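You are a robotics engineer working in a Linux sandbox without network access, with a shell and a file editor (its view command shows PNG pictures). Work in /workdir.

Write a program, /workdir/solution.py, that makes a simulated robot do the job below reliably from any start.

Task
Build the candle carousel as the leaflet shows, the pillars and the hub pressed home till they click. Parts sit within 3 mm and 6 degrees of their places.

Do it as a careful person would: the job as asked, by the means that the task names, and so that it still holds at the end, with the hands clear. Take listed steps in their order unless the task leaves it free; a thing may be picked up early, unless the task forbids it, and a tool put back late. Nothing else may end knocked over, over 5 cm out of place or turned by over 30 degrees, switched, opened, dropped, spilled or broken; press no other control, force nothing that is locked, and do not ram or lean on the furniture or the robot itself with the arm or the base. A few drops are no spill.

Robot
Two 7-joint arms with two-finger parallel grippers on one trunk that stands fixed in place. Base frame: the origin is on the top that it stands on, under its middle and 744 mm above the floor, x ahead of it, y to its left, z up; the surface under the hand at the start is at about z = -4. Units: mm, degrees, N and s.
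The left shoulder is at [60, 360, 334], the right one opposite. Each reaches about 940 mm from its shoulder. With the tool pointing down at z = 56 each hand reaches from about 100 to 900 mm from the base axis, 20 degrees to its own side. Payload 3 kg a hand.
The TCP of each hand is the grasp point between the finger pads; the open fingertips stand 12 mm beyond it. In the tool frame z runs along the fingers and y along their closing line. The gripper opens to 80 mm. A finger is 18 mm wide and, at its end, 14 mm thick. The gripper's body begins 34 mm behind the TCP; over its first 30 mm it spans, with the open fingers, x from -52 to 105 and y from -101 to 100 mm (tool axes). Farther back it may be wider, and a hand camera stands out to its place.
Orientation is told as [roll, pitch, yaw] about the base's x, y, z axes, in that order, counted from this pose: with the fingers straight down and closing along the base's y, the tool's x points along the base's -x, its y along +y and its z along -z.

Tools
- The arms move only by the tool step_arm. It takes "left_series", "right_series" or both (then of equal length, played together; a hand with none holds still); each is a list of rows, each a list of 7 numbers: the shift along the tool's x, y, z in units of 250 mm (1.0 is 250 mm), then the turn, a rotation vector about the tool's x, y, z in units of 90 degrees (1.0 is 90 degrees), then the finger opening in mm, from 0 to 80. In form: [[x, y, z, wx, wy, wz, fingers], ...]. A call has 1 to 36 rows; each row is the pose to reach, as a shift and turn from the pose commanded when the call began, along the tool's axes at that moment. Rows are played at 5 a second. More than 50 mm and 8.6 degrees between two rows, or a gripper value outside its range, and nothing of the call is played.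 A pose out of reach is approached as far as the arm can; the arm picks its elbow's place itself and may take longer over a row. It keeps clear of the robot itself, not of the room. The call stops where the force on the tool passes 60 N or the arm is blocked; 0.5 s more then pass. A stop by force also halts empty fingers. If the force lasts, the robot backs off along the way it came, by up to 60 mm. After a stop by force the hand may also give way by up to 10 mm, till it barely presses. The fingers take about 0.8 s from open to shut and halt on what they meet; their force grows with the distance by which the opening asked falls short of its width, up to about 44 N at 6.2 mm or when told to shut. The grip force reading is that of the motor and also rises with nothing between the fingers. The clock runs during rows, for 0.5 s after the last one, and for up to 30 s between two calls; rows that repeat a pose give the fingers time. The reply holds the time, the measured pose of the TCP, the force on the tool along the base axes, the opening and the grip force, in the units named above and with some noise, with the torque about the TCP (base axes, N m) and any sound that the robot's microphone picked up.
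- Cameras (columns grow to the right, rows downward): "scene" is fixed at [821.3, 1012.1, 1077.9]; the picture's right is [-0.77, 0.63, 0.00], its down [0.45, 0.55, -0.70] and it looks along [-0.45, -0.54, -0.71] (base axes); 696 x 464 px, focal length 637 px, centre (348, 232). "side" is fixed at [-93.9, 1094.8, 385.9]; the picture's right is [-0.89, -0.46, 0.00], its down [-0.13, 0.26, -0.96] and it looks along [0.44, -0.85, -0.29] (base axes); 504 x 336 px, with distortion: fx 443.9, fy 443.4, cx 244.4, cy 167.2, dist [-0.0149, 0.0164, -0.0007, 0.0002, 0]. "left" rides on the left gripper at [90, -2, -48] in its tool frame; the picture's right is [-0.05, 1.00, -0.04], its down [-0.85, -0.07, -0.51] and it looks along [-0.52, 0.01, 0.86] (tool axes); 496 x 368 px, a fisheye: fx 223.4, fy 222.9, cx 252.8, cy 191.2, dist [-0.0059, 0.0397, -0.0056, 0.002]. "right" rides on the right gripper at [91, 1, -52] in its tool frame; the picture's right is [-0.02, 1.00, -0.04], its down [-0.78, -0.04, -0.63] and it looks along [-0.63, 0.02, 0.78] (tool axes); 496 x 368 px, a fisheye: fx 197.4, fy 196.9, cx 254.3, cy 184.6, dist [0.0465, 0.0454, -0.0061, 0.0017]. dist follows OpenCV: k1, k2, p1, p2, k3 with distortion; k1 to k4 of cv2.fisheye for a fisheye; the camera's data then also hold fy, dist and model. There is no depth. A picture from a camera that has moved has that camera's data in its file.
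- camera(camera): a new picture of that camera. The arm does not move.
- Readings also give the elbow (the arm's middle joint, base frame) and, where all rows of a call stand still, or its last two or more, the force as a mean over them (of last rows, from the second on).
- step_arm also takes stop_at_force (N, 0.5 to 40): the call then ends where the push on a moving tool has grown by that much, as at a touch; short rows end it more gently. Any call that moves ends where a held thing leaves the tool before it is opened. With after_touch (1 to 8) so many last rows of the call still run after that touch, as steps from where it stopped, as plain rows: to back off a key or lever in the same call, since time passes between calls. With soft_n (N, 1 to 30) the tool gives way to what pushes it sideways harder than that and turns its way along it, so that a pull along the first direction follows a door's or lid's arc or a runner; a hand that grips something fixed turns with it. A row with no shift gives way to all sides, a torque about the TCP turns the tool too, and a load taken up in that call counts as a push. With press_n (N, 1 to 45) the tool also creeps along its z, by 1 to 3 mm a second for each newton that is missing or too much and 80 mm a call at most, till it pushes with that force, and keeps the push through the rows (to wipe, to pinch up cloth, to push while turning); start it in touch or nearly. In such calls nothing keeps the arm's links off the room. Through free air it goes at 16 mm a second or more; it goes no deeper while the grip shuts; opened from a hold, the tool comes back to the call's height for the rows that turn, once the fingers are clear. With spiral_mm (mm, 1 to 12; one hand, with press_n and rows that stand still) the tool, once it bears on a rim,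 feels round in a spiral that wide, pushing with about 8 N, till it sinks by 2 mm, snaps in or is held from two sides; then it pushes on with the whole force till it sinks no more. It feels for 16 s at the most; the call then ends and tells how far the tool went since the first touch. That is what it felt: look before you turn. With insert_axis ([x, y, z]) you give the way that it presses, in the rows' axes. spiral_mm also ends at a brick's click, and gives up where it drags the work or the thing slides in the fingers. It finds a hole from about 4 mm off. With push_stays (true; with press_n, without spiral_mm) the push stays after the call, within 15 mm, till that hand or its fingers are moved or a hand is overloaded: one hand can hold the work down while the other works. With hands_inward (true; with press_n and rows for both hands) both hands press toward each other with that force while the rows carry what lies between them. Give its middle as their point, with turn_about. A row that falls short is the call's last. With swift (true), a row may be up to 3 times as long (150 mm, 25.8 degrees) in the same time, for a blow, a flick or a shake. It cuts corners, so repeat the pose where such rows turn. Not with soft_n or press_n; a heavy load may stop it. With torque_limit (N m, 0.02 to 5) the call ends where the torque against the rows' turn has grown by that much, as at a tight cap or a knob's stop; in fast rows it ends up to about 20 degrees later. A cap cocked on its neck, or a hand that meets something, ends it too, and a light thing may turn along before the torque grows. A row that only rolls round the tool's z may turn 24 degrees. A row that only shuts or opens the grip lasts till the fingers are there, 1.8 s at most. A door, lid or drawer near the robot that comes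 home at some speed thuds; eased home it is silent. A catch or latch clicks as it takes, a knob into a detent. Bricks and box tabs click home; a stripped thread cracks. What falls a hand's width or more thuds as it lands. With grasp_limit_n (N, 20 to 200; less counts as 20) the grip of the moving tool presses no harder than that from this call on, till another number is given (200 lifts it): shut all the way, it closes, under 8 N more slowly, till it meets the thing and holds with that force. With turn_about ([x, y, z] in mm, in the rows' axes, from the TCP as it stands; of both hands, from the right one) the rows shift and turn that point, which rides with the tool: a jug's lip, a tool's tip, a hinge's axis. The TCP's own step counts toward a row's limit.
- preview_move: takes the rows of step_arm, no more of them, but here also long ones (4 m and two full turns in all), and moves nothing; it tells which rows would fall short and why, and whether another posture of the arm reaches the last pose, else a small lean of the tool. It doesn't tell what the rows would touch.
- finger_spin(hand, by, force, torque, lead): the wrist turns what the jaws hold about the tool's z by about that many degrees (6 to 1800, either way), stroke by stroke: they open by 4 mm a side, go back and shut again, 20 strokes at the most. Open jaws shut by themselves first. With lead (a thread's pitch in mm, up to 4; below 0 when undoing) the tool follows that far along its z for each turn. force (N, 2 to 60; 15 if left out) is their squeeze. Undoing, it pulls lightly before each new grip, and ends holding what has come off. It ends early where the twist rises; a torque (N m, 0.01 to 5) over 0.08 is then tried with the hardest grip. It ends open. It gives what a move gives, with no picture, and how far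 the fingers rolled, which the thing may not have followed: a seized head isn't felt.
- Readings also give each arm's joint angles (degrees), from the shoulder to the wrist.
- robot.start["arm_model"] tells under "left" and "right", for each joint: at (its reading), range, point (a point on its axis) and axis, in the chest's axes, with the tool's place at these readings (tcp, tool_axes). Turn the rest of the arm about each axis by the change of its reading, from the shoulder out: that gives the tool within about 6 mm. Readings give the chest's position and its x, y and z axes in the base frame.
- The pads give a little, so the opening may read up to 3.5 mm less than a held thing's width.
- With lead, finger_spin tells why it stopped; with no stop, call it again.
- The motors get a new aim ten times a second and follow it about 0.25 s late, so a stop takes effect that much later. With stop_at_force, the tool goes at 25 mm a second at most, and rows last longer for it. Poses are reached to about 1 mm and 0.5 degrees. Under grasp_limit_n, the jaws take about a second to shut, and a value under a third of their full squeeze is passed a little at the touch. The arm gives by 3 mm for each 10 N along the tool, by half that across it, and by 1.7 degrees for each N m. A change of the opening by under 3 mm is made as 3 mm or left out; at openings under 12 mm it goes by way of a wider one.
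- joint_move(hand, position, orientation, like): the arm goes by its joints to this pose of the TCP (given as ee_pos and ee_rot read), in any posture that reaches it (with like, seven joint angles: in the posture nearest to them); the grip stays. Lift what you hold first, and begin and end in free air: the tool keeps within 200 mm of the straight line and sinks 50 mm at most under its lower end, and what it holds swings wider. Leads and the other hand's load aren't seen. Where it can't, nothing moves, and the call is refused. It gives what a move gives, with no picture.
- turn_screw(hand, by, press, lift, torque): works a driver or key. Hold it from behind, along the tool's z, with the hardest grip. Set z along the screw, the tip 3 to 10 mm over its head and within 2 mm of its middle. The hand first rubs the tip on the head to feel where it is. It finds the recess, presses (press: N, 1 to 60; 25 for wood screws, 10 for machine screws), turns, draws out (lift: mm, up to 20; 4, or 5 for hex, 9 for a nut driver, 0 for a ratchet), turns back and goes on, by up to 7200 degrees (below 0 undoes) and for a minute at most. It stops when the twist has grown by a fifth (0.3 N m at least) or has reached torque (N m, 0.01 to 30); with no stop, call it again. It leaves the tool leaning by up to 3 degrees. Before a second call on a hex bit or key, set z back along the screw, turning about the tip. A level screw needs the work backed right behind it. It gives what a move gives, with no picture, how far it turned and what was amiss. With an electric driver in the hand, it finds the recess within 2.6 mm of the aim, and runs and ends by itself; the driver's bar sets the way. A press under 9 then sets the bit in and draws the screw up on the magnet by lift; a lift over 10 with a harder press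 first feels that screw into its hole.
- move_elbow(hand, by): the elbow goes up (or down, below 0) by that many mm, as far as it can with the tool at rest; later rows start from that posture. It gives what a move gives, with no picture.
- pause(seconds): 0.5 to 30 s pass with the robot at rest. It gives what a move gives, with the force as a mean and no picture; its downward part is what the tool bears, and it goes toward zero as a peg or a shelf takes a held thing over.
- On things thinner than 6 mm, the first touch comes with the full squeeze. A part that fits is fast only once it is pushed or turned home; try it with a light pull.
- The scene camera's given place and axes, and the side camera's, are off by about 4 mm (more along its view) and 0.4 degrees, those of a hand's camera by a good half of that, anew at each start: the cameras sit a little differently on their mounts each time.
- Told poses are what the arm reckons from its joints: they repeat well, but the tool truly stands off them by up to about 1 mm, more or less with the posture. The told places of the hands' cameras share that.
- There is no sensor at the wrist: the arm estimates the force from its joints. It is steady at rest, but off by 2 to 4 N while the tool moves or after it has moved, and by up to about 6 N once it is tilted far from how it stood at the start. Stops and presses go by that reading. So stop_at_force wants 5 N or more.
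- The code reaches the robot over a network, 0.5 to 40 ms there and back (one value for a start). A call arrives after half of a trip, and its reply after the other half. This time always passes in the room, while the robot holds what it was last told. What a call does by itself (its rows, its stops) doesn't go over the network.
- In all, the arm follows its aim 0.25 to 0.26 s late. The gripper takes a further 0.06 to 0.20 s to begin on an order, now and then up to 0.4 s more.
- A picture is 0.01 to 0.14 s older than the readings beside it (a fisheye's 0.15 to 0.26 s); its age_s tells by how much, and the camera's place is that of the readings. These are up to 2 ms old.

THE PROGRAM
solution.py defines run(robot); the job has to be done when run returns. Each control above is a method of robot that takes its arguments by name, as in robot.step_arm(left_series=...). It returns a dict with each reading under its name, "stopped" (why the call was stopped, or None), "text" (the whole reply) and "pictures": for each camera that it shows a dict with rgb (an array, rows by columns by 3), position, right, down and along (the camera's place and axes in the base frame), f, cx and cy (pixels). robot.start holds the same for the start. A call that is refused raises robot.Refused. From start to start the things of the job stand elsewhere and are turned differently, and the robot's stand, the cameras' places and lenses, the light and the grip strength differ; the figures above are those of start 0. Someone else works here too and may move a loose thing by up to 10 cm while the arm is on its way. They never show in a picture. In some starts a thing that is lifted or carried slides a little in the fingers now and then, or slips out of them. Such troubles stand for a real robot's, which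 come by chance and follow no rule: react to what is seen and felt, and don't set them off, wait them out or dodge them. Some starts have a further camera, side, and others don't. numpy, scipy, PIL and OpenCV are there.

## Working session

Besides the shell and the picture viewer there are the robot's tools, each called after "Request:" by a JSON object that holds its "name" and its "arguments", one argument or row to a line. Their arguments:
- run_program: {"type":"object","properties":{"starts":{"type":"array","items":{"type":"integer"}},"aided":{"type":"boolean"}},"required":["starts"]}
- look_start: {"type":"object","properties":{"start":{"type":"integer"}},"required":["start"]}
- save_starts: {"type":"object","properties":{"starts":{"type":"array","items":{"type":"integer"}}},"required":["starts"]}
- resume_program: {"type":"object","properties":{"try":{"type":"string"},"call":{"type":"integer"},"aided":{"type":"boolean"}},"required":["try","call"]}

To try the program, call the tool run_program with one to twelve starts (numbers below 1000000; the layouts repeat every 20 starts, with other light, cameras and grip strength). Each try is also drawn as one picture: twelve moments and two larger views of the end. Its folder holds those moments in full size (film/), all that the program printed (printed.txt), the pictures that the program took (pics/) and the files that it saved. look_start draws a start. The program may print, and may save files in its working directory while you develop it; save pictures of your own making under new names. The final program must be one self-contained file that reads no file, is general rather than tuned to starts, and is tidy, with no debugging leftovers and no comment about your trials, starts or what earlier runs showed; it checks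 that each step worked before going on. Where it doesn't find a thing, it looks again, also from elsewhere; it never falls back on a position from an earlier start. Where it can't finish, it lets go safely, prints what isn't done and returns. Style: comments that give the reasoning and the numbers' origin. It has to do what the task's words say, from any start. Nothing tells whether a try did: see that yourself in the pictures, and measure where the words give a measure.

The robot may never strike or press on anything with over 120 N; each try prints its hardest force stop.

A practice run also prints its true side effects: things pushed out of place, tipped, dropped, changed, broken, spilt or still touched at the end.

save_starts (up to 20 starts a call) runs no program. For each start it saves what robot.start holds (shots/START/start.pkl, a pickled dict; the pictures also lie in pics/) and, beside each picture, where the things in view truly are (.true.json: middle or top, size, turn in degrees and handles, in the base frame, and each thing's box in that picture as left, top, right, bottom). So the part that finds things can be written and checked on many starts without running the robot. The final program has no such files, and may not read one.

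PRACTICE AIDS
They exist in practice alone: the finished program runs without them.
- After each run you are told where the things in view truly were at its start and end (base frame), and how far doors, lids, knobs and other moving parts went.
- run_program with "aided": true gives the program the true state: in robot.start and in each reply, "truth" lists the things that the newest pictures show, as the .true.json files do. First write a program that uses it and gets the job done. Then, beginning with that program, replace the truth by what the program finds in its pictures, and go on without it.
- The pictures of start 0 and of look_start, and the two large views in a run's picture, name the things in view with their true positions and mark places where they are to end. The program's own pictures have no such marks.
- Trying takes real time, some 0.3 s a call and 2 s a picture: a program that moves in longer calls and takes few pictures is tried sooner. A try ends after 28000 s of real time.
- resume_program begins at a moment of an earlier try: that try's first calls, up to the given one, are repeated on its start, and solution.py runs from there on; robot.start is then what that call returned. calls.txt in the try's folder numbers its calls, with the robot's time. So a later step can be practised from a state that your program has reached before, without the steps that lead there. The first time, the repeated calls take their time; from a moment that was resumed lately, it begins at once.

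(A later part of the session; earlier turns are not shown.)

View /workdir/v/a.png

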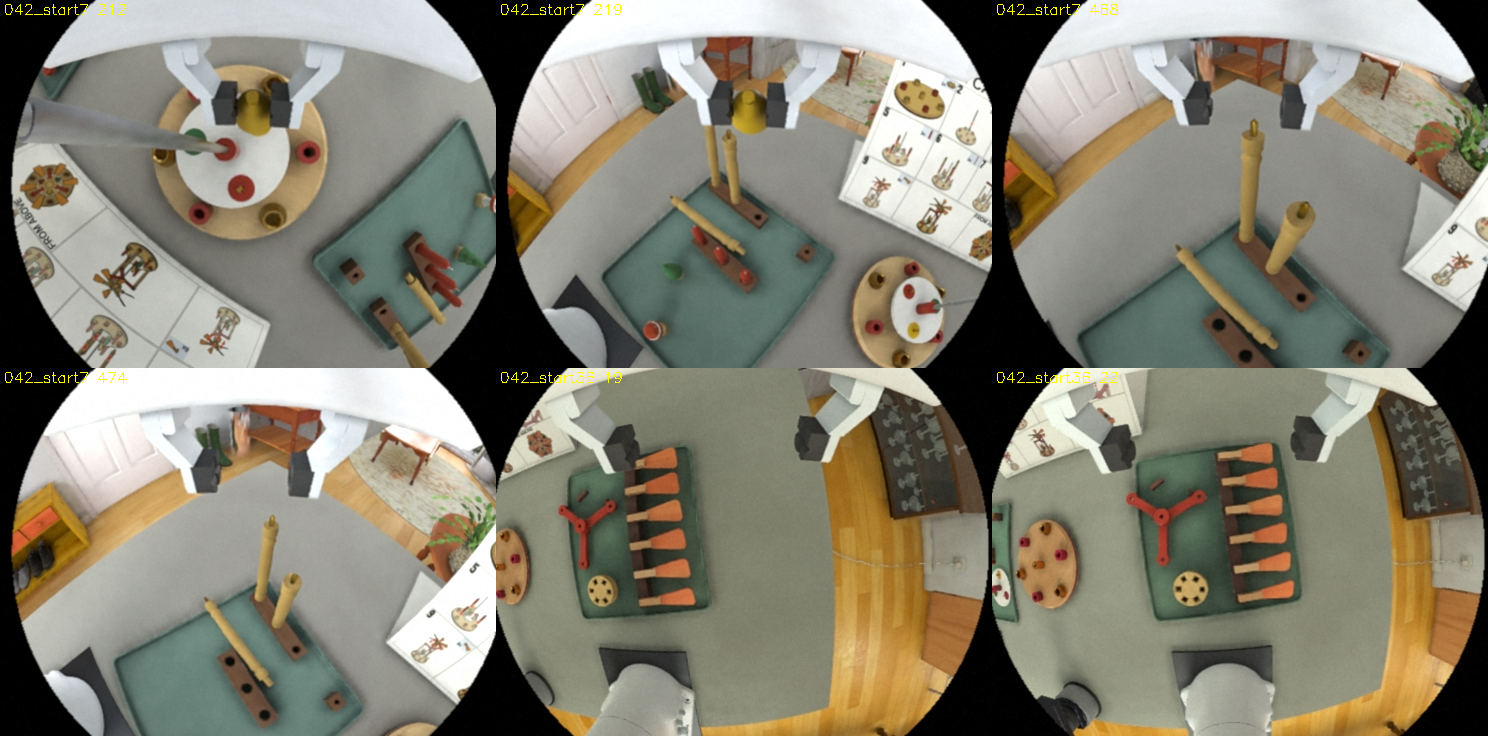

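```bash
cd /workdir && grep -n -B3 -A16 'PAINT' src/d_solid.py | head -60; cat src/e_parts.py; cat dev/lab.py dev/sv.py dev/snapl.py; ls runs/*/log.pkl | wc -l; ls shots | wc -l; du -sh runs
```

```text
5-# A colour is the point (ln(red / green), ln(blue / green)) of a balanced picture; it hardly moves with
6-# shading or exposure. A paint is a sector of that plane, which holds some 90% of its pixels:
7-# (direction, half angle, least and greatest distance from grey).
8:PAINTS = {
9-    "red": (-6, 25, 0.4, 3),
10-    "wood": (-61, 15, 0.2, 0.55),
11-    "brass": (-68, 16, 0.4, 3),
12-    "yellow": (-78, 11, 0.5, 3),
13-    "orange": (-55, 15, 0.35, 1.1),
14-    "green": (-138, 13, 0.35, 3),
15-    "tray": (-172, 14, 0.15, 0.6),
16-    "brown": (-28, 20, 0.15, 0.55),
17-    "print": (-40, 35, 0.15, 3),
18-    "steel": (0, 180, 1e-3, 0.35),
19-    "white": (0, 180, 1e-3, 0.13),
20-    "dark": (0, 180, 1e-3, 3),
21-}
22:PAINT = {name: index for index, name in enumerate(PAINTS)}
23:PAINT_TABLE = np.array(list(PAINTS.values()))
24-
25-
26-def turned(paint, profile, at=(0, 0)):
27-    """Cone frustums about an upright axis, from (radius, height) pairs that rise."""
28:    return [("cone", (at[0], at[1], r0, z0, r1, z1, PAINT[paint]))
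29-            for (r0, z0), (r1, z1) in zip(profile, profile[1:]) if z1 > z0]
30-
31-
32-def rod(paint, radius, z0, z1, at=(0, 0)):
33-    return turned(paint, [(radius, z0), (radius, z1)], at)
34-
35-
36-def hull(paint, corners):
37:    return [("hull", (np.array(corners, float), PAINT[paint]))]
38-
39-
40-def box(paint, xs, ys, zs, frame=np.eye(4)):
41-    return hull(paint, apply(frame, [(x, y, z) for x in xs for y in ys for z in zs]))
42-
43-
44-def spread(a, b, spacing):
45-    """Points between a and b, the ends left out, and the line's direction at each."""
46-    count = max(1, int(round(norm(b - a) / spacing)))
47-    return a + np.outer((np.arange(count) + 0.5) / count, b - a), np.tile(unit(b - a), (count, 1))
48-
49-
50-class Shape:
51-    """A union of painted frustums and convex hulls."""
52-
53-    def __init__(self, solids, scale=1.0):


# The parts, measured in close pictures and brought to a base of 200 mm. Each has its origin in the
# middle of its foot. One factor, found from the base at each start, scales them all.
PILLAR_RING, CANDLE_RING, PEG_RING, VANE_RING = 74.0, 80.0, 35.0, 20.0
SPOTS = {"toadstool": ("red", 30), "bell": ("yellow", 150), "tree": ("green", 270)}
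SHEET = pose((0, 0, 8), turn((0, 32.5, 0)))  # the leaflet leans back


def base_solids():
    solids = turned("wood", [(100, 14.8), (100, 17), (94.4, 22.5)]) + rod("brass", 8.8, 22.5, 46)
    for k in range(3):
        cup = polar(CANDLE_RING, 30 + 120 * k)
        solids += rod("red", 11.3, 22.5, 40, polar(PILLAR_RING, 90 + 120 * k))
        solids += rod("brass", 15.3, 22.5, 23.5, cup) + rod("brass", 10.4, 22.5, 38, cup)
    return solids


def disc_solids():
    solids = rod("white", 52, 0, 6.8) + rod("red", 8.6, 6.8, 34.5)
    for paint, angle in SPOTS.values():
        at = polar(PEG_RING, angle)
        solids += rod(paint, 12.1, 6.8, 7, at) + rod("brass", 2.5, 6.8, 16.5, at)
    return solids


def crown_solids():
    solids = rod("red", 13.9, 0, 21)
    for angle in (90, 210, 330):
        solids += rod("red", 11.2, 0, 9, polar(PILLAR_RING, angle))
        solids += box("red", (0, PILLAR_RING), (-7.3, 7.3), (0.2, 8.7), upright((0, 0, 0), angle))
    return solids


def hub_solids():
    solids = rod("brass", 8.6, 0, 16) + turned("wood", [(24.7, 16), (29.1, 20.7), (29.1, 39.2)])
    for angle in range(0, 360, 60):
        solids += box("dark", (-4.6, 4.6), (-4.6, 4.6), (39.2, 39.3), upright(polar(VANE_RING, angle), angle))
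    return solids


def vane_solids():
    """The blade points along x and is pitched about it."""
    blade = [(x, side * y, z) for x, y in ((32, 9.2), (86.2, 19.7), (90.7, 18), (93.8, 13.5))
             for side in (-1, 1) for z in (-1, 1)]
    return (box("wood", (-4, 4), (-4, 4), (0, 17.5)) + box("wood", (-5, 34.8), (-6, 6), (17.5, 31))
            + hull("orange", apply(pose((0, 0, 24.6), turn((30.4, 0, 0))), blade)))


def leaflet_solids():
    """An A3 sheet on its stand, with its boldest drawings as ellipses."""
    solids = box("white", (0, 5), (-207, 207), (0, 297), SHEET)
    angles = np.radians(np.arange(0, 360, 45))
    for y, z, wide, high in ((152, 211, 47, 28), (-119, 44, 35, 35), (29, 23, 23, 14), (-146, 136, 13, 12)):
        solids += hull("print", apply(SHEET, [(x, y + wide * np.cos(a), z + high * np.sin(a))
                                              for a in angles for x in (-0.1, 0)]))
    return solids


def tray_solids():
    """The right tray. Its origin is under the middle of the vanes' rack, which runs along x."""
    solids = box("tray", (-156, 156), (-116, 165), (0, 5)) + box("brown", (-136.5, 136.5), (-11, 11), (5, 31.5))
    for xs, ys in (((-156, -152), (-116, 165)), ((152, 156), (-116, 165)),
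                   ((-156, 156), (-116, -112)), ((-156, 156), (161, 165))):
        solids += box("tray", xs, ys, (0, 14.7))
    return solids


COLLAR = rod("brass", 7, 26.8, 30)
FOOT = rod("wood", 11, 0, 14)
SOLIDS = {
    "leaflet": leaflet_solids(),
    "tray": tray_solids(),
    "block": box("brown", (-10, 10), (-10, 10), (0, 24)) + COLLAR,  # the spindle stands in it
    "base": base_solids(),
    "spindle": turned("steel", [(1.3, 0), (3, 2.5), (3, 202), (2.2, 202), (2.2, 213), (0.8, 215)]) + COLLAR,
    "disc": disc_solids(),
    "bell": FOOT + turned("yellow", [(14.1, 13.5), (10.2, 25), (9.4, 34), (8.4, 38.5), (5, 45), (2.8, 45), (2.8, 50)]),
    "toadstool": FOOT + turned("white", [(7.4, 14), (6, 31)]) + turned("red", [(7, 31), (14, 33), (13.3, 39.7)])
    + turned("white", [(13.3, 39.7), (12, 42.2)]) + turned("red", [(12, 42.2), (6.7, 48)]),
    "tree": FOOT + turned("green", [(13.9, 13.7), (7, 29), (11.4, 29), (5.7, 44.5), (7.9, 44.5), (1.3, 62)]),
    "candle": turned("red", [(5.9, 0), (6.9, 1.5), (7, 66), (3.7, 72.2)]),
    "pillar": turned("wood", [(4.8, 0), (4.8, 16), (8.9, 16), (9, 26.6), (7.1, 32.5), (8.9, 37.6), (7.7, 45.7),
                              (8.6, 94.4), (7.5, 151), (8.9, 154.6), (8.9, 166.4)]) + rod("brass", 2.8, 166.4, 178),
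    "crown": crown_solids(),
    "hub": hub_solids(),
    "vane": vane_solids(),
}


def finger_shape(opening):
    """The fingers and the gripper's body as its camera sees them."""
    solids = hull("white", [(sx * x, sy * 103, z) for sx in (-1, 1) for sy in (-1, 1)
                            for x, z in ((16, -34), (21, -45), (22, -100))])
    for side in (-1, 1):
        def section(x, ys, z):
            return [(sx * x, side * (opening / 2 + y), z) for sx in (-1, 1) for y in ys]
        for paint, ys in (("dark", (0, 9.45)), ("white", (9.45, 14.5))):
            solids += hull(paint, section(8.65, ys, -5.85) + section(8.65, ys, 9) + section(6.65, ys, 11))
        solids += hull("white", section(8.65, (9.45, 14.5), -5.85) + section(10.5, (18, 26), -25))
        solids += hull("white", section(10.5, (8, 26), -24) + section(10.5, (8, 26), -36))
    return Shape(solids)


def hand_shape(opening, lens):
    """All that rides on the tool, for clearances; lens is the camera's place in the tool's frame."""
    solids = hull("white", [(sx * x, sy * y, z) for sx in (-1, 1) for sy in (-1, 1)
                            for x, y, z in ((16, 102, -34), (21, 104, -45), (23, 104, -92), (20, 95, -102))])
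    for side in (-1, 1):
        def section(x, ys, z):
            return [(sx * x, side * (opening / 2 + y), z) for sx in (-1, 1) for y in ys]
        solids += hull("white", section(9, (0, 14.5), -6) + section(9, (0, 14.5), 10) + section(7, (0, 14.5), 12))
        solids += hull("white", section(9, (6, 14.5), -6) + section(10.5, (6, 26), -25) + section(10.5, (6, 26), -34))
    solids += box("dark", (-52, -20), (-20, 20), (-90, -45))  # a box on the gripper's back
    solids += hull("dark", [lens + (x, y, z) for x, z in ((-16, -5), (4, 8), (25, -16), (5, -32)) for y in (-14, 14)])
    solids += hull("dark", [end + (0, y, z) for end in (vec(25, 0, -94), lens + (-6, 0, -19))
                            for y in (-6, 6) for z in (-6, 6)])  # the camera's stalk
    solids += rod("white", 33, -112, -90) + rod("white", 46, -190, -112)  # flange and wrist
    solids += box("dark", (40, 88), (-18, 18), (-150, -116), upright((0, 0, 0), -135))  # the wrist's handle
    return Shape(solids)
import pickle,glob,sys,time
src=''.join(open(f).read() for f in sorted(glob.glob('/workdir/src/*.py')))
open('/tmp/lab_src.py','w').write(src)
exec(compile(src,'/tmp/lab_src.py','exec'))
np.set_printoptions(suppress=True,precision=2,linewidth=200)
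def loadrun(path,gains=True):
    log=pickle.load(open(path,'rb')); cams={}; V={}
    for tag,p,T,w in log:
        key=p['f'],p['cx']; Th=p.get('holder',T); wh=p.get('hw',w); T=p.get('tool',T); w=p.get('w',w)
        if key not in cams:
            cams[key]=Camera(p,T); cams[key].gains=white_balance(p['rgb'])
        V[tag]=View(cams[key],p,w); V[tag].truth=p.get('truth'); V[tag].raw=p['rgb']; V[tag].holder=Th; V[tag].hw=wh; V[tag].tag=tag
    return V
def truth(v,n): return [t for t in v.truth if t['name']==n]
def tpose(t): return upright((*t['centre'][:2],t['foot_top_z'][0]),t['yaw'])
def overlay(v,items,size=480,pad=8,edges=True):
    "items: (line, T)"
    items=[(l,T) for l,T in items if len(l.points)]
    if not items: return np.zeros((size,size,3),np.uint8)
    P=np.vstack([v.pixels(apply(T,l.points)) for l,T in items]); c=(P.min(0)+P.max(0))/2; r=(P.max(0)-P.min(0)).max()/2+pad; k=size/2/r
    M=np.array([[-k,0,size/2+k*c[0]],[0,-k,size/2+k*c[1]]])
    im=cv2.warpAffine(v.rgb,M,(size,size),flags=cv2.INTER_CUBIC); im=(255*np.clip(im/np.percentile(im,99.5),0,1)**0.8).astype(np.uint8)[:,:,::-1].copy()
    for l,T in items:
        ok=(np.abs(l.misses(T))<1.2)&(l.trust>0.15) if hasattr(l,'edges') else np.ones(len(l.points),bool)
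        for p,o in zip(v.pixels(apply(T,l.points)),ok):
            q=M@np.r_[p,1]; cv2.circle(im,(int(q[0]*16),int(q[1]*16)),16,(255,255,0) if o else (255,0,255),-1,cv2.LINE_AA,4)
    return im
def save(ims,path,cols=4):
    ims=list(ims)
    pad=lambda m,h,w:np.pad(m,((0,h-m.shape[0]),(0,w-m.shape[1]),(0,0)))
    rows=[np.hstack([pad(m,max(k.shape[0] for k in ims[i:i+cols]),m.shape[1]) for m in ims[i:i+cols]]) for i in range(0,len(ims),cols)]
    cv2.imwrite(path,np.vstack([pad(r,r.shape[0],max(k.shape[1] for k in rows)) for r in rows]))
STARTS=[0,1,2,3,5,6,7,8,9,12,19]
def calrun(s):
    "views of run 006 with calibrated cameras; returns V, scale, base pose"
    import os
    V=loadrun(f'/workdir/runs/006_start{s}/log.pkl'); f=f'/tmp/cal{s}.pkl'
    t=truth(V['right_cal0'],'carousel base')[0]; sc=t['size'][0]/200
    if os.path.exists(f): M=pickle.load(open(f,'rb'))
    else:
        M={}
        for h in ('right','left'):
            vs=[V[f'{h}_cal{i}'] for i in range(4)]; cam=vs[0].camera; find_pads(cam,[V[h+'_survey']])
            if h=='left' and s in (2,5,6,9,19): vs=[V['left_survey'],V['left_tray0']]; calibrate(cam,vs,Shape(base_solids(),sc),tpose(truth(V['left_survey'],'carousel base')[0] if truth(V['left_survey'],'carousel base') else t),.003)
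            else: calibrate(cam,vs,Shape(base_solids(),sc),tpose(t),.003)
            M[h]=cam.mount
        pickle.dump(M,open(f,'wb'))
    for h in M: V[h+'_survey'].camera.mount=M[h]
    return V,sc,tpose(t)
def crop(v,pt,half,size=380,aspect=1.0,up=UP):
    "upright plane through pt facing the camera, ticks each 10 mm"
    x=unit(np.cross(pt-v.eye,up)); y=-up if aspect<1 else np.cross(unit(pt-v.eye),x); W=int(size*aspect)
    P=pt+np.linspace(-half*aspect,half*aspect,W)[None,:,None]*x+np.linspace(-half,half,size)[:,None,None]*y
    im=cv2.remap(v.rgb,v.pixels(P).astype(np.float32),None,cv2.INTER_CUBIC)
    im=(255*np.clip(im/np.percentile(im,99.5),0,1)**.7).astype(np.uint8)[:,:,::-1].copy()
    for t in np.arange(-(half//10)*10,half,10):
        u=int((t+half)/2/half*size); cv2.line(im,(0,u),(12 if t==0 else 6,u),(0,255,255)); u=u-size//2+W//2; cv2.line(im,(u,0),(u,12 if t==0 else 6),(0,255,255))
    return im
def top(v,c,half,size=640):
    g=np.linspace(half,-half,size); P=np.asarray(c,float)+g[:,None,None]*vec(1,0,0)+g[None,:,None]*vec(0,1,0)
    im=cv2.remap(v.rgb,v.pixels(P).astype(np.float32),None,cv2.INTER_CUBIC)
    return (255*np.clip(im/np.percentile(im,99.5),0,1)**.7).astype(np.uint8)[:,:,::-1].copy()
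def tri(obs,z=None):
    "obs: (view,(x,y) in the 180-degree-rotated picture)"
    from scipy.optimize import least_squares
    f=lambda p:np.concatenate([v.pixels(p)-(np.array(v.raw.shape[1::-1])-1-px) for v,px in obs]+([[p[2]-z]] if z is not None else []))
    r=least_squares(f,vec(*obs[0][0].eye[:2],30)); return r.x,r.fun
def holders(s): return {t:(p.get('holder'),p.get('hw')) for t,p,T,w in pickle.load(open(f'/workdir/runs/006_start{s}/log.pkl','rb'))}
NAMES={'carousel base':'base','spindle':'spindle','carousel disc':'disc','fir tree':'tree','toadstool':'toadstool','wooden bell':'bell','three-armed crown':'crown','vane':'vane','small red candle':'candle'}
def true_pose(t,sc):
    k=NAMES[t['name']]
    if k=='vane': return pose(vec(*t['centre'][:2],t['foot_top_z'][0]+3.2)-polar(44.4*sc,t['yaw']),turn(UP*t['yaw'])@turn((0,2,0)))
    if k=='crown': return upright(vec(*t['centre'])-polar(18.5*sc,t['yaw'],10.5*sc),t['yaw']+30)
    return tpose(t)
"sv.py glob : the first sweep's finds on recorded runs, against the truth"
import sys,glob,pickle,subprocess,os,time
p=f'/tmp/ks_{os.getpid()}.py'; subprocess.run(['python3','/workdir/dev/build.py','final','out='+p],capture_output=True); exec(compile(open(p).read(),p,'exec'))
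TN={'carousel base':'base','spindle':'spindle','carousel disc':'disc','fir tree':'tree','toadstool':'toadstool','wooden bell':'bell','three-armed crown':'crown','vane':'vane','small red candle':'candle'}
class R: pass
for d in sorted(sum((glob.glob('/workdir/runs/'+g) for g in sys.argv[1:]),[])):
    L=pickle.load(open(d+'/log.pkl','rb')); R.start=L[0][2]; b=Builder(R); w=b.world; t0=time.process_time()
    views=[View(b.arms[a['camera']=='right'].camera,o['pictures'][a['camera']],80) for nm,a,o in L if nm=='camera' and o['pictures'][a['camera']]['n']<45][:8]
    for arm in b.arms:
        own=[v for v in views if v.camera is arm.camera]; arm.camera.gains=np.median([white_balance(v.rgb) for v in own],axis=0)
        for v in own: v.balance()
        find_pads(arm.camera,own)
    b.lookout.find_base(views); w.add_missing(views,least=0.68)
    miss=[k for k,c in COUNTS.items() if len(w.all(k))<c]
    bad=[t.kind for t in w.things if t.kind in TN.values() and min(norm(vec(*x['centre'])-t.middle) for x in R.start['truth'] if TN.get(x['name'])==t.kind)>(40 if t.kind=='crown' else 12)]
    low=sorted((round(float(w.sight_loose(t.kind,views,t.pose,[t]).agreement),2),t.kind) for t in w.things if t.kind not in FLAT)[:3]
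    print(d[14:],'missing',miss,'bad',bad,low,f'{time.process_time()-t0:.0f}s',flush=True)
"load(run,n): the Builder of a snapshot, with the current src"
import subprocess,pickle,io,zlib,os
def load(run,n):
    p=f'/tmp/sl_{os.getpid()}.py'; subprocess.run(['python3','/workdir/dev/build.py','out='+p],capture_output=True)
    G={'__name__':'sol'}; exec(compile(open(p).read(),p,'exec'),G)
    class R: n=0; clock=0; truth=None
    G['REC']=R()
    b=G['Un'](io.BytesIO(zlib.decompress(pickle.load(open(f'/workdir/runs/{run}/snaps.pkl','rb'))[n]))).load()
    G['upgrade'](b)
    return G,b
105
20
7.0G	runs
```

```bash
cd /workdir && cat > dev/col.py <<'E'
"col.py : raw tints per (kind, paint), start and camera -> /tmp/col.pkl"
import sys,glob,pickle,subprocess,os,io,zlib,re
import numpy as np
p=f'/tmp/sl_{os.getpid()}.py'; subprocess.run(['python3','/workdir/dev/build.py','out='+p],capture_output=True)
G={'__name__':'sol'}; exec(compile(open(p).read(),p,'exec'),G); globals().update({k:v for k,v in G.items() if k not in('print','__name__','P')})
class R: n=0; clock=0; truth=None
G['REC']=R()
out=pickle.load(open('/workdir/dev/col.pkl','rb')) if os.path.exists('/workdir/dev/col.pkl') else {}
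for d in sorted(glob.glob('/workdir/runs/*_start*'))[::-1]:
    s=int(d.split('start')[1])
    if s in out or not os.path.exists(d+'/snaps.pkl') or re.search(r'^RESUME=\(',open(d+'/solution.py').read(),re.M): continue
    S=pickle.load(open(d+'/snaps.pkl','rb'))
    if not S: continue
    n=min(S)
    try: b=G['Un'](io.BytesIO(zlib.decompress(S[n]))).load(); G['upgrade'](b)
    except Exception as e: print(d,e); continue
    L=pickle.load(open(d+'/log.pkl','rb')); w=b.world
    views=[View(b.arms[a['camera']=='right'].camera,o['pictures'][a['camera']],80) for nm,a,o in L if nm=='camera' and o['pictures'][a['camera']]['n']<45][:8]
    out[s]={'run':d}
    for arm in b.arms:
        acc={}
        for v in views:
            if v.camera is not arm.camera: continue
            raw=tints(v.raw.astype(float)); c=v.camera
            px=grid(range(v.raw.shape[0]),range(v.raw.shape[1]))[:,::-1]; q=(px-c.centre)/c.focal; r=norm(q)
            A=np.linspace(0,1.5,500); ang=np.interp(r,A*np.polyval([*c.dist[::-1],1],A*A),A)
            pts=apply(v.frame,np.c_[q/r[:,None]*np.sin(ang)[:,None],np.cos(ang)]*100)
            D=np.full(len(pts),np.inf); lab=np.full(len(pts),-1); names=[]
            for kind,sh,T in [('hand',v.hand,v.tool)]+[(t.kind,t.shape,t.pose) for t in w.things]:
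                if kind not in names: names.append(kind)
                dd,pp=v.cast(sh,T,pts); m=dd<D; D[m]=dd[m]; lab[m]=names.index(kind)*20+pp[m]
            lab[~v.shows(px)]=-1; lab=lab.reshape(v.raw.shape[:2])
            ok=(ndimage.maximum_filter(lab,3)==ndimage.minimum_filter(lab,3))&(lab>=0)
            for l in np.unique(lab[ok]): acc.setdefault((names[l//20],list(PAINT)[l%20]),[]).append(v.raw[ok&(lab==l)])
        out[s][arm.name]={k:np.vstack(x)[::max(1,sum(map(len,x))//3000)] for k,x in acc.items()}
        out[s][arm.name]['gains']=np.median([white_balance(v.raw) for v in views if v.camera is arm.camera],axis=0)
    print(d,flush=True); del L
pickle.dump(out,open('/workdir/dev/col.pkl','wb'))
E
timeout 560 python3 dev/col.py 2>&1 | tail -3
cat > dev/col2.py <<'E'
import pickle,numpy as np
O=pickle.load(open('/workdir/dev/col.pkl','rb'))
def tints(rgb):
    l=np.log(np.maximum(rgb,0)+8); return np.stack([l[...,0]-l[...,1],l[...,2]-l[...,1]],-1)
K=[('hand','white'),('hand','dark'),('leaflet','white'),('base','wood'),('pillar','wood'),('hub','wood'),('vane','orange'),('tray','tray'),('disc','white')]
print('      table       ',*[f'{k[0][:6]+" "+k[1][:4]:12}' for k in K])
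for s in sorted(O):
    for h in ('left','right'):
        d=O[s][h]; g=d['gains']; row=[]
        for k in K:
            if k in d and len(x:=d[k][d[k].max(1)<250])>20: t=np.median(tints(x*g),0); row.append(f'{t[0]:5.2f} {t[1]:5.2f} ')
            else: row.append(' '*12)
        print(f'{s:3}',h[0],f'{-np.log(g[0]):5.2f} {-np.log(g[2]):5.2f} ',*row)
E
python3 dev/col2.py
```

```text
/workdir/runs/021_start3
/workdir/runs/021_start10
/workdir/runs/021_start0
      table        hand whit    hand dark    leafle whit  base wood    pillar wood  hub wood     vane oran    tray tray    disc whit   
  0 l -0.07 -0.09  -0.03  0.07  -0.00  0.05   0.01  0.01   0.14 -0.31   0.21 -0.22   0.18 -0.21   0.33 -0.53  -0.18 -0.05   0.00  0.02 
  0 r -0.06 -0.07  -0.00  0.06  -0.00  0.04   0.00  0.01   0.13 -0.26   0.18 -0.17   0.17 -0.17   0.33 -0.47  -0.17 -0.06  -0.01  0.02 
  1 l  0.04 -0.05  -0.02  0.05  -0.00  0.04   0.01  0.00   0.15 -0.33   0.18 -0.39   0.17 -0.25   0.42 -0.44  -0.21 -0.08  -0.00  0.01 
  1 r -0.00 -0.04  -0.01  0.04   0.00  0.03   0.00  0.00   0.16 -0.28   0.20 -0.32   0.18 -0.20   0.48 -0.48  -0.20 -0.10  -0.01  0.01 
  2 l -0.08 -0.01  -0.03  0.05  -0.02  0.05   0.00 -0.00   0.20 -0.24   0.19 -0.25   0.14 -0.23   0.33 -0.39  -0.18 -0.04  -0.00  0.01 
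  2 r -0.01 -0.07  -0.01  0.05  -0.01  0.03  -0.00 -0.01   0.21 -0.28   0.20 -0.29   0.16 -0.25   0.39 -0.63  -0.20 -0.06  -0.01  0.01 
  3 l -0.07 -0.14  -0.03  0.05  -0.02  0.04  -0.00 -0.01   0.18 -0.38   0.29 -0.32   0.14 -0.31   0.37 -0.47  -0.18 -0.06  -0.00  0.02 
  3 r  0.10 -0.12  -0.01  0.05   0.01  0.03  -0.00  0.00   0.14 -0.40   0.26 -0.36   0.10 -0.32   0.35 -0.88  -0.17 -0.04  -0.01  0.02 
  4 l  0.04 -0.04  -0.02  0.08   0.01  0.07   0.02  0.03   0.16 -0.31   0.17 -0.39   0.14 -0.22               -0.15  0.01   0.01  0.03 
  4 r -0.03 -0.07  -0.01  0.08  -0.00  0.06   0.00  0.04   0.17 -0.29   0.20 -0.37   0.16 -0.19   0.34 -0.44  -0.18 -0.00   0.00  0.04 
  5 l  0.03  0.01  -0.03  0.05  -0.01  0.03  -0.01 -0.03   0.18 -0.36   0.19 -0.44   0.14 -0.24   0.32 -0.34  -0.20 -0.07  -0.00  0.01 
  5 r  0.04 -0.08  -0.04  0.04  -0.02  0.02  -0.02 -0.03   0.18 -0.38   0.22 -0.50   0.14 -0.24   0.38 -0.52  -0.22 -0.09  -0.02  0.00 
  6 l  0.06 -0.09  -0.02  0.08  -0.00  0.05   0.00  0.03   0.21 -0.32   0.18 -0.30   0.14 -0.29   0.37 -0.62  -0.17  0.01   0.00  0.04 
  6 r -0.03 -0.08  -0.02  0.08  -0.01  0.06  -0.01  0.03   0.20 -0.34   0.18 -0.32   0.12 -0.31   0.39 -0.87  -0.19  0.01  -0.01  0.04 
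  7 l -0.00 -0.05  -0.02  0.07  -0.02  0.06  -0.01  0.01   0.16 -0.28   0.18 -0.46   0.16 -0.22   0.27 -0.29  -0.18 -0.03  -0.01  0.02 
  7 r  0.04 -0.09  -0.04  0.07  -0.01  0.04  -0.01  0.01   0.17 -0.24   0.20 -0.41   0.16 -0.18   0.33 -0.40  -0.18 -0.04  -0.01  0.02 
  8 l  0.01 -0.08  -0.02  0.06  -0.01  0.04   0.01 -0.01   0.22 -0.27   0.22 -0.53   0.13 -0.28   0.34 -0.56  -0.20 -0.06   0.00  0.03 
  8 r  0.03 -0.13  -0.02  0.05   0.00  0.02   0.00 -0.01   0.21 -0.24   0.24 -0.49   0.12 -0.24   0.40 -0.77  -0.20 -0.08  -0.01  0.03 
  9 l -0.12  0.03  -0.01  0.06  -0.03  0.05   0.00  0.01   0.21 -0.19   0.18 -0.38   0.15 -0.27   0.30 -0.22  -0.19 -0.02   0.00  0.02 
  9 r -0.00 -0.09  -0.01  0.07   0.00  0.05   0.00  0.02   0.23 -0.27   0.20 -0.54   0.16 -0.35   0.37 -0.51  -0.21 -0.02   0.00  0.03 
 10 l  0.07 -0.04  -0.00  0.06   0.01  0.04   0.02  0.01   0.17 -0.31   0.19 -0.33   0.16 -0.30   0.37 -0.27  -0.16 -0.06   0.01  0.02 
 10 r  0.02 -0.12  -0.00  0.06   0.01  0.03   0.01  0.01   0.13 -0.37   0.16 -0.40   0.13 -0.34   0.41 -0.63  -0.17 -0.05   0.00  0.02 
 11 l -0.00 -0.14  -0.02  0.05  -0.01  0.02  -0.01 -0.01   0.16 -0.33   0.13 -0.40   0.14 -0.36   0.44 -0.30  -0.18 -0.07  -0.01  0.01 
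 11 r  0.07 -0.08  -0.02  0.05   0.00  0.03  -0.00  0.00   0.15 -0.29   0.14 -0.36   0.14 -0.31   0.46 -0.37  -0.18 -0.06  -0.00  0.02 
 12 l -0.04 -0.02  -0.03  0.06  -0.02  0.04  -0.00 -0.01   0.19 -0.25   0.23 -0.29   0.17 -0.34   0.27 -0.37  -0.22 -0.04  -0.00  0.02 
 12 r -0.06 -0.10  -0.03  0.06  -0.02  0.04  -0.01 -0.01   0.18 -0.28   0.24 -0.32   0.16 -0.36   0.33 -0.65  -0.24 -0.04  -0.01  0.02 
 13 l  0.01 -0.13  -0.00  0.13   0.01  0.09   0.01  0.07   0.27 -0.37   0.23 -0.39   0.17 -0.33   0.43 -0.49  -0.19  0.03   0.00  0.08 
 13 r -0.05 -0.12  -0.00  0.11   0.01  0.08   0.01  0.06   0.24 -0.33   0.20 -0.33   0.15 -0.29   0.40 -0.52  -0.17  0.02   0.00  0.07 
 14 l -0.00 -0.07  -0.03  0.07  -0.02  0.04   0.00  0.01   0.11 -0.06   0.22 -0.26   0.20 -0.21   0.52 -0.27  -0.18 -0.07  -0.02  0.02 
 14 r -0.01 -0.02  -0.04  0.07  -0.02  0.05  -0.01  0.02   0.14 -0.19   0.18 -0.31   0.15 -0.24   0.48 -0.50  -0.19 -0.04  -0.02  0.03 
 15 l -0.01 -0.00  -0.03  0.06  -0.02  0.04  -0.01 -0.01   0.15 -0.46   0.18 -0.45   0.17 -0.29   0.45 -0.34  -0.21 -0.04  -0.01  0.02 
 15 r -0.00 -0.07  -0.04  0.05  -0.02  0.03  -0.01 -0.01   0.15 -0.43   0.20 -0.43   0.16 -0.27   0.48 -0.40  -0.22 -0.06  -0.02  0.02 
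 16 l -0.03 -0.01  -0.03  0.06  -0.01  0.06   0.00  0.01   0.24 -0.37   0.22 -0.23   0.22 -0.27   0.44 -0.41  -0.20 -0.06  -0.01  0.03 
 16 r -0.12 -0.11  -0.03  0.06  -0.02  0.04  -0.02  0.01   0.22 -0.40   0.21 -0.24   0.20 -0.29   0.48 -0.65  -0.22 -0.07  -0.02  0.02 
 17 l -0.05 -0.13  -0.01  0.07  -0.01  0.05   0.01  0.02   0.20 -0.20   0.26 -0.34   0.16 -0.28   0.37 -0.35  -0.21 -0.06   0.01  0.04 
 17 r  0.04 -0.05  -0.00  0.07   0.01  0.06   0.00  0.02   0.20 -0.16   0.28 -0.27   0.15 -0.22   0.43 -0.40  -0.21 -0.07   0.00  0.04 
 18 l -0.02 -0.03  -0.02  0.06  -0.01  0.05   0.00  0.01   0.21 -0.33   0.22 -0.43   0.14 -0.32   0.47 -0.40  -0.21 -0.04  -0.01  0.02 
 18 r -0.08 -0.08  -0.02  0.05  -0.01  0.04  -0.00  0.00   0.19 -0.36   0.22 -0.46   0.13 -0.33   0.48 -0.50  -0.22 -0.04  -0.01  0.02 
 19 l -0.05 -0.02  -0.02  0.06  -0.01  0.05  -0.00 -0.01   0.14 -0.36   0.19 -0.53   0.12 -0.35   0.33 -0.47  -0.23 -0.05  -0.01  0.01 
 19 r -0.04 -0.05  -0.03  0.06  -0.01  0.03  -0.01 -0.00   0.13 -0.33   0.18 -0.47   0.11 -0.31   0.37 -0.67  -0.23 -0.04  -0.02  0.02 
 21 l -0.01  0.08  -0.01  0.06  -0.01  0.05   0.01 -0.00   0.22 -0.30   0.18 -0.33   0.16 -0.24   0.38 -0.24  -0.17 -0.06   0.02  0.02 
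 21 r  0.03 -0.05  -0.02  0.05   0.01  0.03   0.00 -0.00   0.21 -0.24   0.16 -0.27   0.14 -0.20   0.40 -0.28  -0.15 -0.06  -0.00  0.02 
 22 l  0.02 -0.06  -0.01  0.05   0.00  0.04   0.01 -0.01   0.16 -0.30   0.19 -0.30   0.13 -0.34   0.36 -0.48  -0.14 -0.06   0.01  0.02 
 22 r -0.05 -0.05  -0.01  0.05  -0.01  0.04  -0.01 -0.01   0.17 -0.31   0.20 -0.31   0.15 -0.35   0.44 -0.67  -0.18 -0.07  -0.00  0.02 
 23 l -0.05 -0.05  -0.02  0.06  -0.02  0.04  -0.01 -0.00   0.17 -0.44   0.16 -0.46   0.15 -0.21   0.27 -0.38  -0.20 -0.06  -0.02  0.00 
 23 r  0.11 -0.06  -0.03  0.05  -0.00  0.02  -0.01 -0.00   0.16 -0.40   0.16 -0.42   0.13 -0.19   0.28 -0.50  -0.18 -0.07  -0.02 -0.00 
 24 l  0.01 -0.02  -0.02  0.05  -0.00  0.04   0.00 -0.00   0.12 -0.30   0.19 -0.28   0.16 -0.25               -0.16 -0.05  -0.01  0.01 
 24 r  0.05  0.01  -0.04  0.05  -0.01  0.03  -0.00 -0.00   0.11 -0.29   0.19 -0.26   0.15 -0.24   0.38 -0.41  -0.17 -0.06  -0.02  0.01 
 25 l  0.04 -0.00  -0.01  0.05  -0.00  0.04   0.01 -0.01   0.17 -0.26   0.27 -0.32   0.16 -0.22   0.42 -0.45  -0.19 -0.03   0.01  0.01 
 25 r -0.02 -0.02  -0.02  0.05  -0.01  0.04  -0.00 -0.01   0.16 -0.25   0.27 -0.30   0.15 -0.20   0.46 -0.66  -0.19 -0.03  -0.00  0.01 
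 26 l  0.02 -0.00  -0.02  0.05  -0.02  0.03  -0.00  0.00   0.20 -0.33   0.16 -0.42   0.18 -0.20   0.39 -0.40  -0.18 -0.04  -0.01  0.00 
 26 r -0.07 -0.09  -0.02  0.05  -0.02  0.02  -0.01  0.00   0.16 -0.37   0.13 -0.46   0.15 -0.22   0.40 -0.69  -0.19 -0.04  -0.01  0.00 
 27 l -0.12 -0.07  -0.02  0.05  -0.02  0.04   0.00 -0.00   0.22 -0.32   0.20 -0.26   0.17 -0.31   0.37 -0.23  -0.19 -0.02  -0.00  0.01 
 27 r -0.01 -0.12  -0.02  0.05  -0.00  0.04  -0.00  0.00   0.23 -0.37   0.22 -0.29   0.18 -0.34   0.47 -0.48  -0.19 -0.03  -0.01  0.02 
 28 l -0.03 -0.09  -0.01  0.08  -0.01  0.06  -0.00  0.02   0.17 -0.36   0.20 -0.22   0.10 -0.21   0.29 -0.36  -0.16 -0.02  -0.00  0.03 
 28 r  0.05 -0.04  -0.01  0.08  -0.00  0.06  -0.00  0.03   0.17 -0.38   0.21 -0.23   0.10 -0.22   0.35 -0.65  -0.17 -0.02  -0.01  0.04 
 29 l  0.02 -0.07  -0.02  0.04  -0.00  0.03   0.00 -0.01   0.21 -0.31   0.15 -0.36   0.14 -0.33   0.39 -0.23  -0.15 -0.04  -0.01  0.00 
 29 r  0.03 -0.03  -0.03  0.05  -0.00  0.03  -0.01 -0.00   0.20 -0.38   0.14 -0.42   0.13 -0.37   0.45 -0.47  -0.18 -0.03  -0.02  0.00 
 30 l -0.06 -0.14  -0.04  0.06  -0.02  0.02  -0.00 -0.01   0.23 -0.37   0.23 -0.32   0.14 -0.43   0.32 -0.43  -0.21 -0.09  -0.00  0.01 
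 30 r -0.06  0.02  -0.02  0.04  -0.01  0.04  -0.01 -0.00   0.19 -0.27   0.20 -0.21   0.13 -0.31   0.34 -0.45  -0.19 -0.08  -0.01  0.01 
 31 l -0.04 -0.08  -0.02  0.06  -0.03  0.04  -0.00  0.01   0.16 -0.21   0.19 -0.40   0.12 -0.21   0.30 -0.29  -0.19 -0.05  -0.01  0.02 
 31 r  0.07 -0.10  -0.02  0.06  -0.00  0.04  -0.00  0.02   0.15 -0.24   0.20 -0.46   0.11 -0.22   0.31 -0.48  -0.19 -0.05  -0.01  0.02 
 32 l  0.02 -0.09   0.00  0.11   0.01  0.08   0.02  0.04   0.29 -0.23   0.21 -0.31   0.16 -0.29   0.48 -0.22  -0.17 -0.01   0.02  0.06 
 32 r  0.08 -0.15   0.01  0.11   0.02  0.06   0.01  0.05   0.26 -0.24   0.20 -0.31   0.14 -0.29   0.54 -0.39  -0.16 -0.01   0.02  0.07 
 33 l  0.03 -0.13  -0.01  0.08   0.00  0.06   0.01  0.02   0.19 -0.25   0.23 -0.42   0.20 -0.20               -0.18 -0.02   0.01  0.03 
 33 r -0.06 -0.12  -0.02  0.08  -0.00  0.06  -0.00  0.02   0.15 -0.25   0.19 -0.41   0.16 -0.20   0.39 -0.34  -0.17 -0.00   0.00  0.04 
 34 l -0.00 -0.05  -0.00  0.06   0.00  0.03   0.02  0.01   0.24 -0.40   0.19 -0.37   0.19 -0.20   0.55 -0.35  -0.17 -0.07   0.01  0.02 
 34 r -0.04 -0.01  -0.01  0.06   0.00  0.05   0.01  0.02   0.19 -0.43   0.16 -0.38   0.16 -0.21   0.52 -0.54  -0.18 -0.03   0.00  0.03 
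 35 l -0.07 -0.05  -0.01  0.06  -0.00  0.05   0.01  0.01   0.24 -0.28   0.20 -0.28   0.13 -0.35               -0.16 -0.05  -0.00  0.01 
 35 r -0.01 -0.00  -0.01  0.05  -0.00  0.03   0.00  0.01   0.23 -0.24   0.20 -0.23   0.13 -0.32   0.38 -0.34  -0.16 -0.07  -0.01  0.01 
 37 l -0.05 -0.11  -0.05  0.08  -0.02  0.06  -0.01  0.02   0.17 -0.36   0.21 -0.36   0.17 -0.27   0.33 -0.42  -0.20 -0.01  -0.01  0.04 
 37 r  0.02 -0.11  -0.02  0.06  -0.01  0.04  -0.02  0.01   0.13 -0.32   0.18 -0.32   0.13 -0.24   0.33 -0.58  -0.17 -0.01  -0.02  0.03 
 38 l -0.04 -0.03  -0.02  0.04  -0.01  0.03   0.00 -0.01   0.17 -0.27   0.20 -0.24   0.16 -0.31   0.40 -0.30  -0.19 -0.04  -0.01  0.00 
 38 r  0.01 -0.06  -0.01  0.05  -0.01  0.03   0.01  0.00   0.16 -0.32   0.20 -0.29   0.15 -0.33   0.42 -0.58  -0.20 -0.04  -0.00  0.01 
```

```bash
cd /workdir/dev && cat > t20.py <<'E'
from lab import *
def pic(r,n):
    L=pickle.load(open(f'/workdir/runs/{r}/log.pkl','rb')); P={p['n']:(a['camera'],p) for nm,a,o in L if nm=='camera' for p in o['pictures'].values()}
    cam=P[n[0]][0]; own=[p for k,(c,p) in sorted(P.items()) if c==cam][:4]
    g=np.median([white_balance(p['rgb']) for p in own],0); print(r,cam,'gains',g,[white_balance(p['rgb']) for p in own])
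    return [P[k][1]['rgb'][::-1,::-1]*g for k in n]
def pr(im,pts):
    for x,y in pts:
        t=tints(im[y,x]); print('  ',(x,y),im[y,x].round(),f'hue {np.degrees(np.arctan2(t[1],t[0])):.0f} str {np.hypot(*t[:2]):.2f}')
a,b=pic('042_start7',[468,219])
pr(a,[(x,180) for x in range(246,270,2)]); pr(b,[(x,165) for x in range(230,246,2)])
a,=pic('042_start36',[22])
pr(a,[(270,y) for y in range(105,125,2)]+[(240,115),(242,140),(350,150),(60,180),(198,222)])
O=pickle.load(open('col.pkl','rb')); rows={}
for s in O:
    for h in ('left','right'):
        d=O[s][h]
        for k,x in d.items():
            if k!='gains' and len(x)>40:
                t=tints(x*d['gains']); m=np.median(t,0); rows.setdefault(k,[]).append(((likeness(t,PAINT[k[1]])>0.5).mean(),s,h[0],wrap(np.degrees(np.arctan2(m[1],m[0]))+90)-90,np.hypot(*m[:2])))
for k,r in sorted(rows.items()):
    r.sort(); H=[x[3] for x in r]; S=[x[4] for x in r]
    print(k,PAINTS[k[1]],len(r),'hue',np.percentile(H,[0,5,50,95,100]).round(),'str',np.percentile(S,[0,5,50,95,100]),' '.join(f'{x[1]}{x[2]}:{x[0]:.2f}' for x in r[:4]))
E
python3 t20.py
```

```text
042_start7 left gains [1.   1.   1.05] [array([1.  , 1.  , 1.05]), array([1.  , 1.  , 1.05]), array([1.  , 1.  , 1.05]), array([1.01, 1.  , 1.05])]
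   (246, 180) [135. 133. 134.] hue 22 str 0.02
   (248, 180) [142. 136. 120.] hue -71 str 0.12
   (250, 180) [166. 144.  99.] hue -69 str 0.38
   (252, 180) [171. 142.  85.] hue -70 str 0.51
   (254, 180) [167. 139.  81.] hue -71 str 0.53
   (256, 180) [160. 132.  76.] hue -70 str 0.54
   (258, 180) [149. 124.  71.] hue -72 str 0.55
   (260, 180) [139. 114.  64.] hue -70 str 0.56
   (262, 180) [134. 107.  62.] hue -67 str 0.54
   (264, 180) [123. 100.  61.] hue -67 str 0.49
   (266, 180) [123. 109.  90.] hue -58 str 0.21
   (268, 180) [140. 140. 137.] hue -90 str 0.02
   (230, 165) [168. 149. 118.] hue -63 str 0.25
   (232, 165) [182. 154.  98.] hue -69 str 0.45
   (234, 165) [169. 141.  84.] hue -70 str 0.51
   (236, 165) [154. 127.  74.] hue -70 str 0.53
   (238, 165) [141. 116.  71.] hue -68 str 0.49
   (240, 165) [118.  98.  63.] hue -67 str 0.43
   (242, 165) [138. 131. 120.] hue -59 str 0.10
   (244, 165) [143. 142. 141.] hue -39 str 0.01
042_start36 right gains [1.02 1.   1.16] [array([1.01, 1.  , 1.16]), array([1.01, 1.  , 1.16]), array([1.02, 1.  , 1.16]), array([1.02, 1.  , 1.16])]
   (270, 105) [189.  96.  63.] hue -31 str 0.75
   (270, 107) [189.  96.  63.] hue -31 str 0.75
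   (270, 109) [188.  97.  66.] hue -29 str 0.71
   (270, 111) [189.  98.  67.] hue -29 str 0.71
   (270, 113) [188.  96.  66.] hue -28 str 0.72
   (270, 115) [188.  97.  66.] hue -29 str 0.71
   (270, 117) [188. 103.  73.] hue -29 str 0.65
   (270, 119) [130.  80.  58.] hue -33 str 0.53
   (270, 121) [53. 50. 42.] hue -73 str 0.16
   (270, 123) [51. 60. 55.] hue -150 str 0.17
   (240, 115) [166. 127. 101.] hue -40 str 0.33
   (242, 140) [183. 137. 103.] hue -44 str 0.38
   (350, 150) [134. 134. 130.] hue -90 str 0.03
   (60, 180) [183. 138. 100.] hue -49 str 0.40
   (198, 222) [199. 165. 116.] hue -62 str 0.38
('base', 'brass') (-68, 16, 0.4, 3) 74 hue [-77. -76. -69. -40.  -7.] str [0.28 0.36 0.87 1.19 1.28] 25l:0.20 14r:0.25 14l:0.30 25r:0.32
('base', 'red') (-6, 25, 0.4, 3) 74 hue [-77. -53.  -9.  10.  14.] str [0.01 0.03 0.85 1.03 1.14] 8r:0.00 14l:0.00 14r:0.00 25l:0.00
('base', 'wood') (-61, 15, 0.2, 0.55) 74 hue [-72. -70. -59. -43. -28.] str [0.13 0.28 0.36 0.46 0.49] 14l:0.46 14r:0.49 8l:0.55 25l:0.55
('bell', 'yellow') (-78, 11, 0.5, 3) 72 hue [-84. -83. -79. -69. -65.] str [0.56 0.71 0.98 1.36 1.61] 13r:0.78 31r:0.97 28r:0.97 31l:0.99
('candle', 'red') (-6, 25, 0.4, 3) 74 hue [-29. -23.  -1.  12.  18.] str [0.72 0.81 0.97 1.16 1.34] 13r:0.84 22r:0.92 19r:0.97 33r:0.97
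('crown', 'red') (-6, 25, 0.4, 3) 74 hue [-27. -24.  -1.  14.  18.] str [0.74 0.79 0.88 1.08 1.14] 27l:0.98 13l:0.98 13r:0.99 1l:0.99
('disc', 'green') (-138, 13, 0.35, 3) 54 hue [-147. -144. -136. -127. -127.] str [0.37 0.41 0.5  0.66 0.69] 13r:0.83 19r:0.83 28r:0.87 27l:0.92
('disc', 'red') (-6, 25, 0.4, 3) 74 hue [-24. -21.  -1.  13.  15.] str [0.57 0.63 0.78 0.94 1.03] 13r:0.83 19r:0.83 9r:0.95 28r:0.96
('disc', 'white') (0, 180, 0.001, 0.13) 74 hue [-270. -264. -231.   88.   89.] str [0.01 0.01 0.02 0.05 0.08] 13r:0.99 31r:1.00 22r:1.00 9r:1.00
('disc', 'yellow') (-78, 11, 0.5, 3) 46 hue [-83. -82. -77. -69. -67.] str [0.67 0.71 0.94 1.27 1.34] 13r:0.90 27l:0.96 21l:0.99 33r:0.99
('hand', 'dark') (0, 180, 0.001, 3) 74 hue [-270. -269. -249.   85.   89.] str [0.02 0.03 0.04 0.07 0.09] 0l:1.00 0r:1.00 1l:1.00 1r:1.00
('hand', 'white') (0, 180, 0.001, 0.13) 74 hue [-270. -267. -250. -228.   88.] str [0.02 0.05 0.06 0.1  0.13] 12l:0.94 1l:0.94 13l:0.95 2l:0.96
('hub', 'dark') (0, 180, 0.001, 3) 38 hue [-77. -75. -68. -53. -52.] str [0.46 0.57 0.77 1.15 1.22] 0l:1.00 0r:1.00 1r:1.00 2r:1.00
('hub', 'wood') (-61, 15, 0.2, 0.55) 74 hue [-72. -71. -61. -48. -45.] str [0.23 0.24 0.31 0.39 0.46] 27l:0.98 19l:0.99 9l:0.99 12l:0.99
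('leaflet', 'print') (-40, 35, 0.15, 3) 74 hue [-68. -65. -50. -39. -34.] str [0.27 0.3  0.37 0.5  0.58] 13r:0.86 7r:0.87 4l:0.90 27r:0.90
('leaflet', 'white') (0, 180, 0.001, 0.13) 74 hue [-270. -265. -100.   80.   83.] str [0.   0.   0.01 0.04 0.07] 3r:0.95 2r:0.95 5r:0.95 17l:0.96
('pillar', 'brass') (-68, 16, 0.4, 3) 37 hue [-78. -77. -69. -60. -57.] str [0.51 0.54 0.73 0.95 1.07] 2l:0.95 27l:0.95 25l:0.95 14l:0.96
('pillar', 'wood') (-61, 15, 0.2, 0.55) 74 hue [-75. -70. -60. -47. -43.] str [0.25 0.31 0.4  0.55 0.58] 9r:0.92 8r:0.93 0r:0.94 13r:0.95
('spindle', 'steel') (0, 180, 0.001, 0.35) 71 hue [-267. -241.  -43.   82.   88.] str [0.   0.   0.01 0.03 0.05] 35r:0.98 15r:0.99 30l:0.99 25l:0.99
('toadstool', 'red') (-6, 25, 0.4, 3) 59 hue [-28. -20.  -0.  13.  16.] str [0.65 0.71 0.89 1.05 1.21] 22r:0.94 9r:0.98 2l:0.99 24r:0.99
('toadstool', 'wood') (-61, 15, 0.2, 0.55) 50 hue [-76. -72. -62. -52. -46.] str [0.24 0.24 0.3  0.39 0.43] 2l:0.83 25l:0.87 28l:0.92 15l:0.92
('tray', 'brown') (-28, 20, 0.15, 0.55) 74 hue [-57. -55. -39. -19. -15.] str [0.23 0.24 0.31 0.43 0.49] 6l:0.57 27l:0.58 19l:0.59 12l:0.59
('tray', 'tray') (-172, 14, 0.15, 0.6) 74 hue [-188. -182. -166. -157. -154.] str [0.15 0.16 0.19 0.23 0.25] 35r:0.72 8r:0.73 1r:0.73 34l:0.76
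('tree', 'green') (-138, 13, 0.35, 3) 73 hue [-147. -146. -138. -131. -129.] str [0.42 0.44 0.55 0.69 0.71] 13l:0.92 32r:0.94 19r:0.95 23r:0.95
('vane', 'orange') (-55, 15, 0.35, 1.1) 69 hue [-69. -62. -50. -32. -24.] str [0.37 0.44 0.59 0.81 0.96] 32l:0.16 14l:0.33 29l:0.55 34l:0.65
('vane', 'wood') (-61, 15, 0.2, 0.55) 73 hue [-73. -69. -60. -45. -37.] str [0.25 0.28 0.35 0.44 0.46] 32l:0.61 14l:0.94 27l:0.95 13r:0.97
```

```bash
cd /workdir/dev && cat replay.py; rm -f ../v/a.png; timeout 500 python3 show.py 042_start7 468 2>&1 | tail -3
```

```text
"replay(run, own=True): runs the run's own solution.py (or the current src) against its recorded replies; returns its globals"
import os,sys,subprocess,pickle,io,contextlib
os.environ['REPLAY']='1'
class End(BaseException): pass
class Tape:
    class Refused(Exception): pass
    def __init__(s,log,upto): s.log=log; s.start=log[0][2]; s.i=0; s.upto=upto
    def __getattr__(s,name):
        def f(**k):
            s.i+=1
            if s.i>=len(s.log) or s.i>s.upto or s.log[s.i][0]!=name: raise End()
            o=s.log[s.i][2]
            if isinstance(o,str): raise s.Refused(o)
            return o
        return f
def replay(run,upto=1e9,own=True,quiet=True):
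    p=f'/workdir/runs/{run}/solution.py'
    if not own:
        tail=[l for l in open(p) if l.startswith('RESUME=')]; p=f'/tmp/rp_{os.getpid()}.py'
        subprocess.run(['python3','/workdir/dev/build.py','out='+p],capture_output=True); open(p,'a').write(''.join(tail))
    G={'__name__':'sol'}; exec(compile(open(p).read(),p,'exec'),G)
    with contextlib.redirect_stdout(io.StringIO() if quiet else sys.stdout):
        try: G['run'](Tape(pickle.load(open(f'/workdir/runs/{run}/log.pkl','rb')),upto-(G['RESUME'][0] if G['RESUME'] else 0)))
        except End: pass
    return G
```

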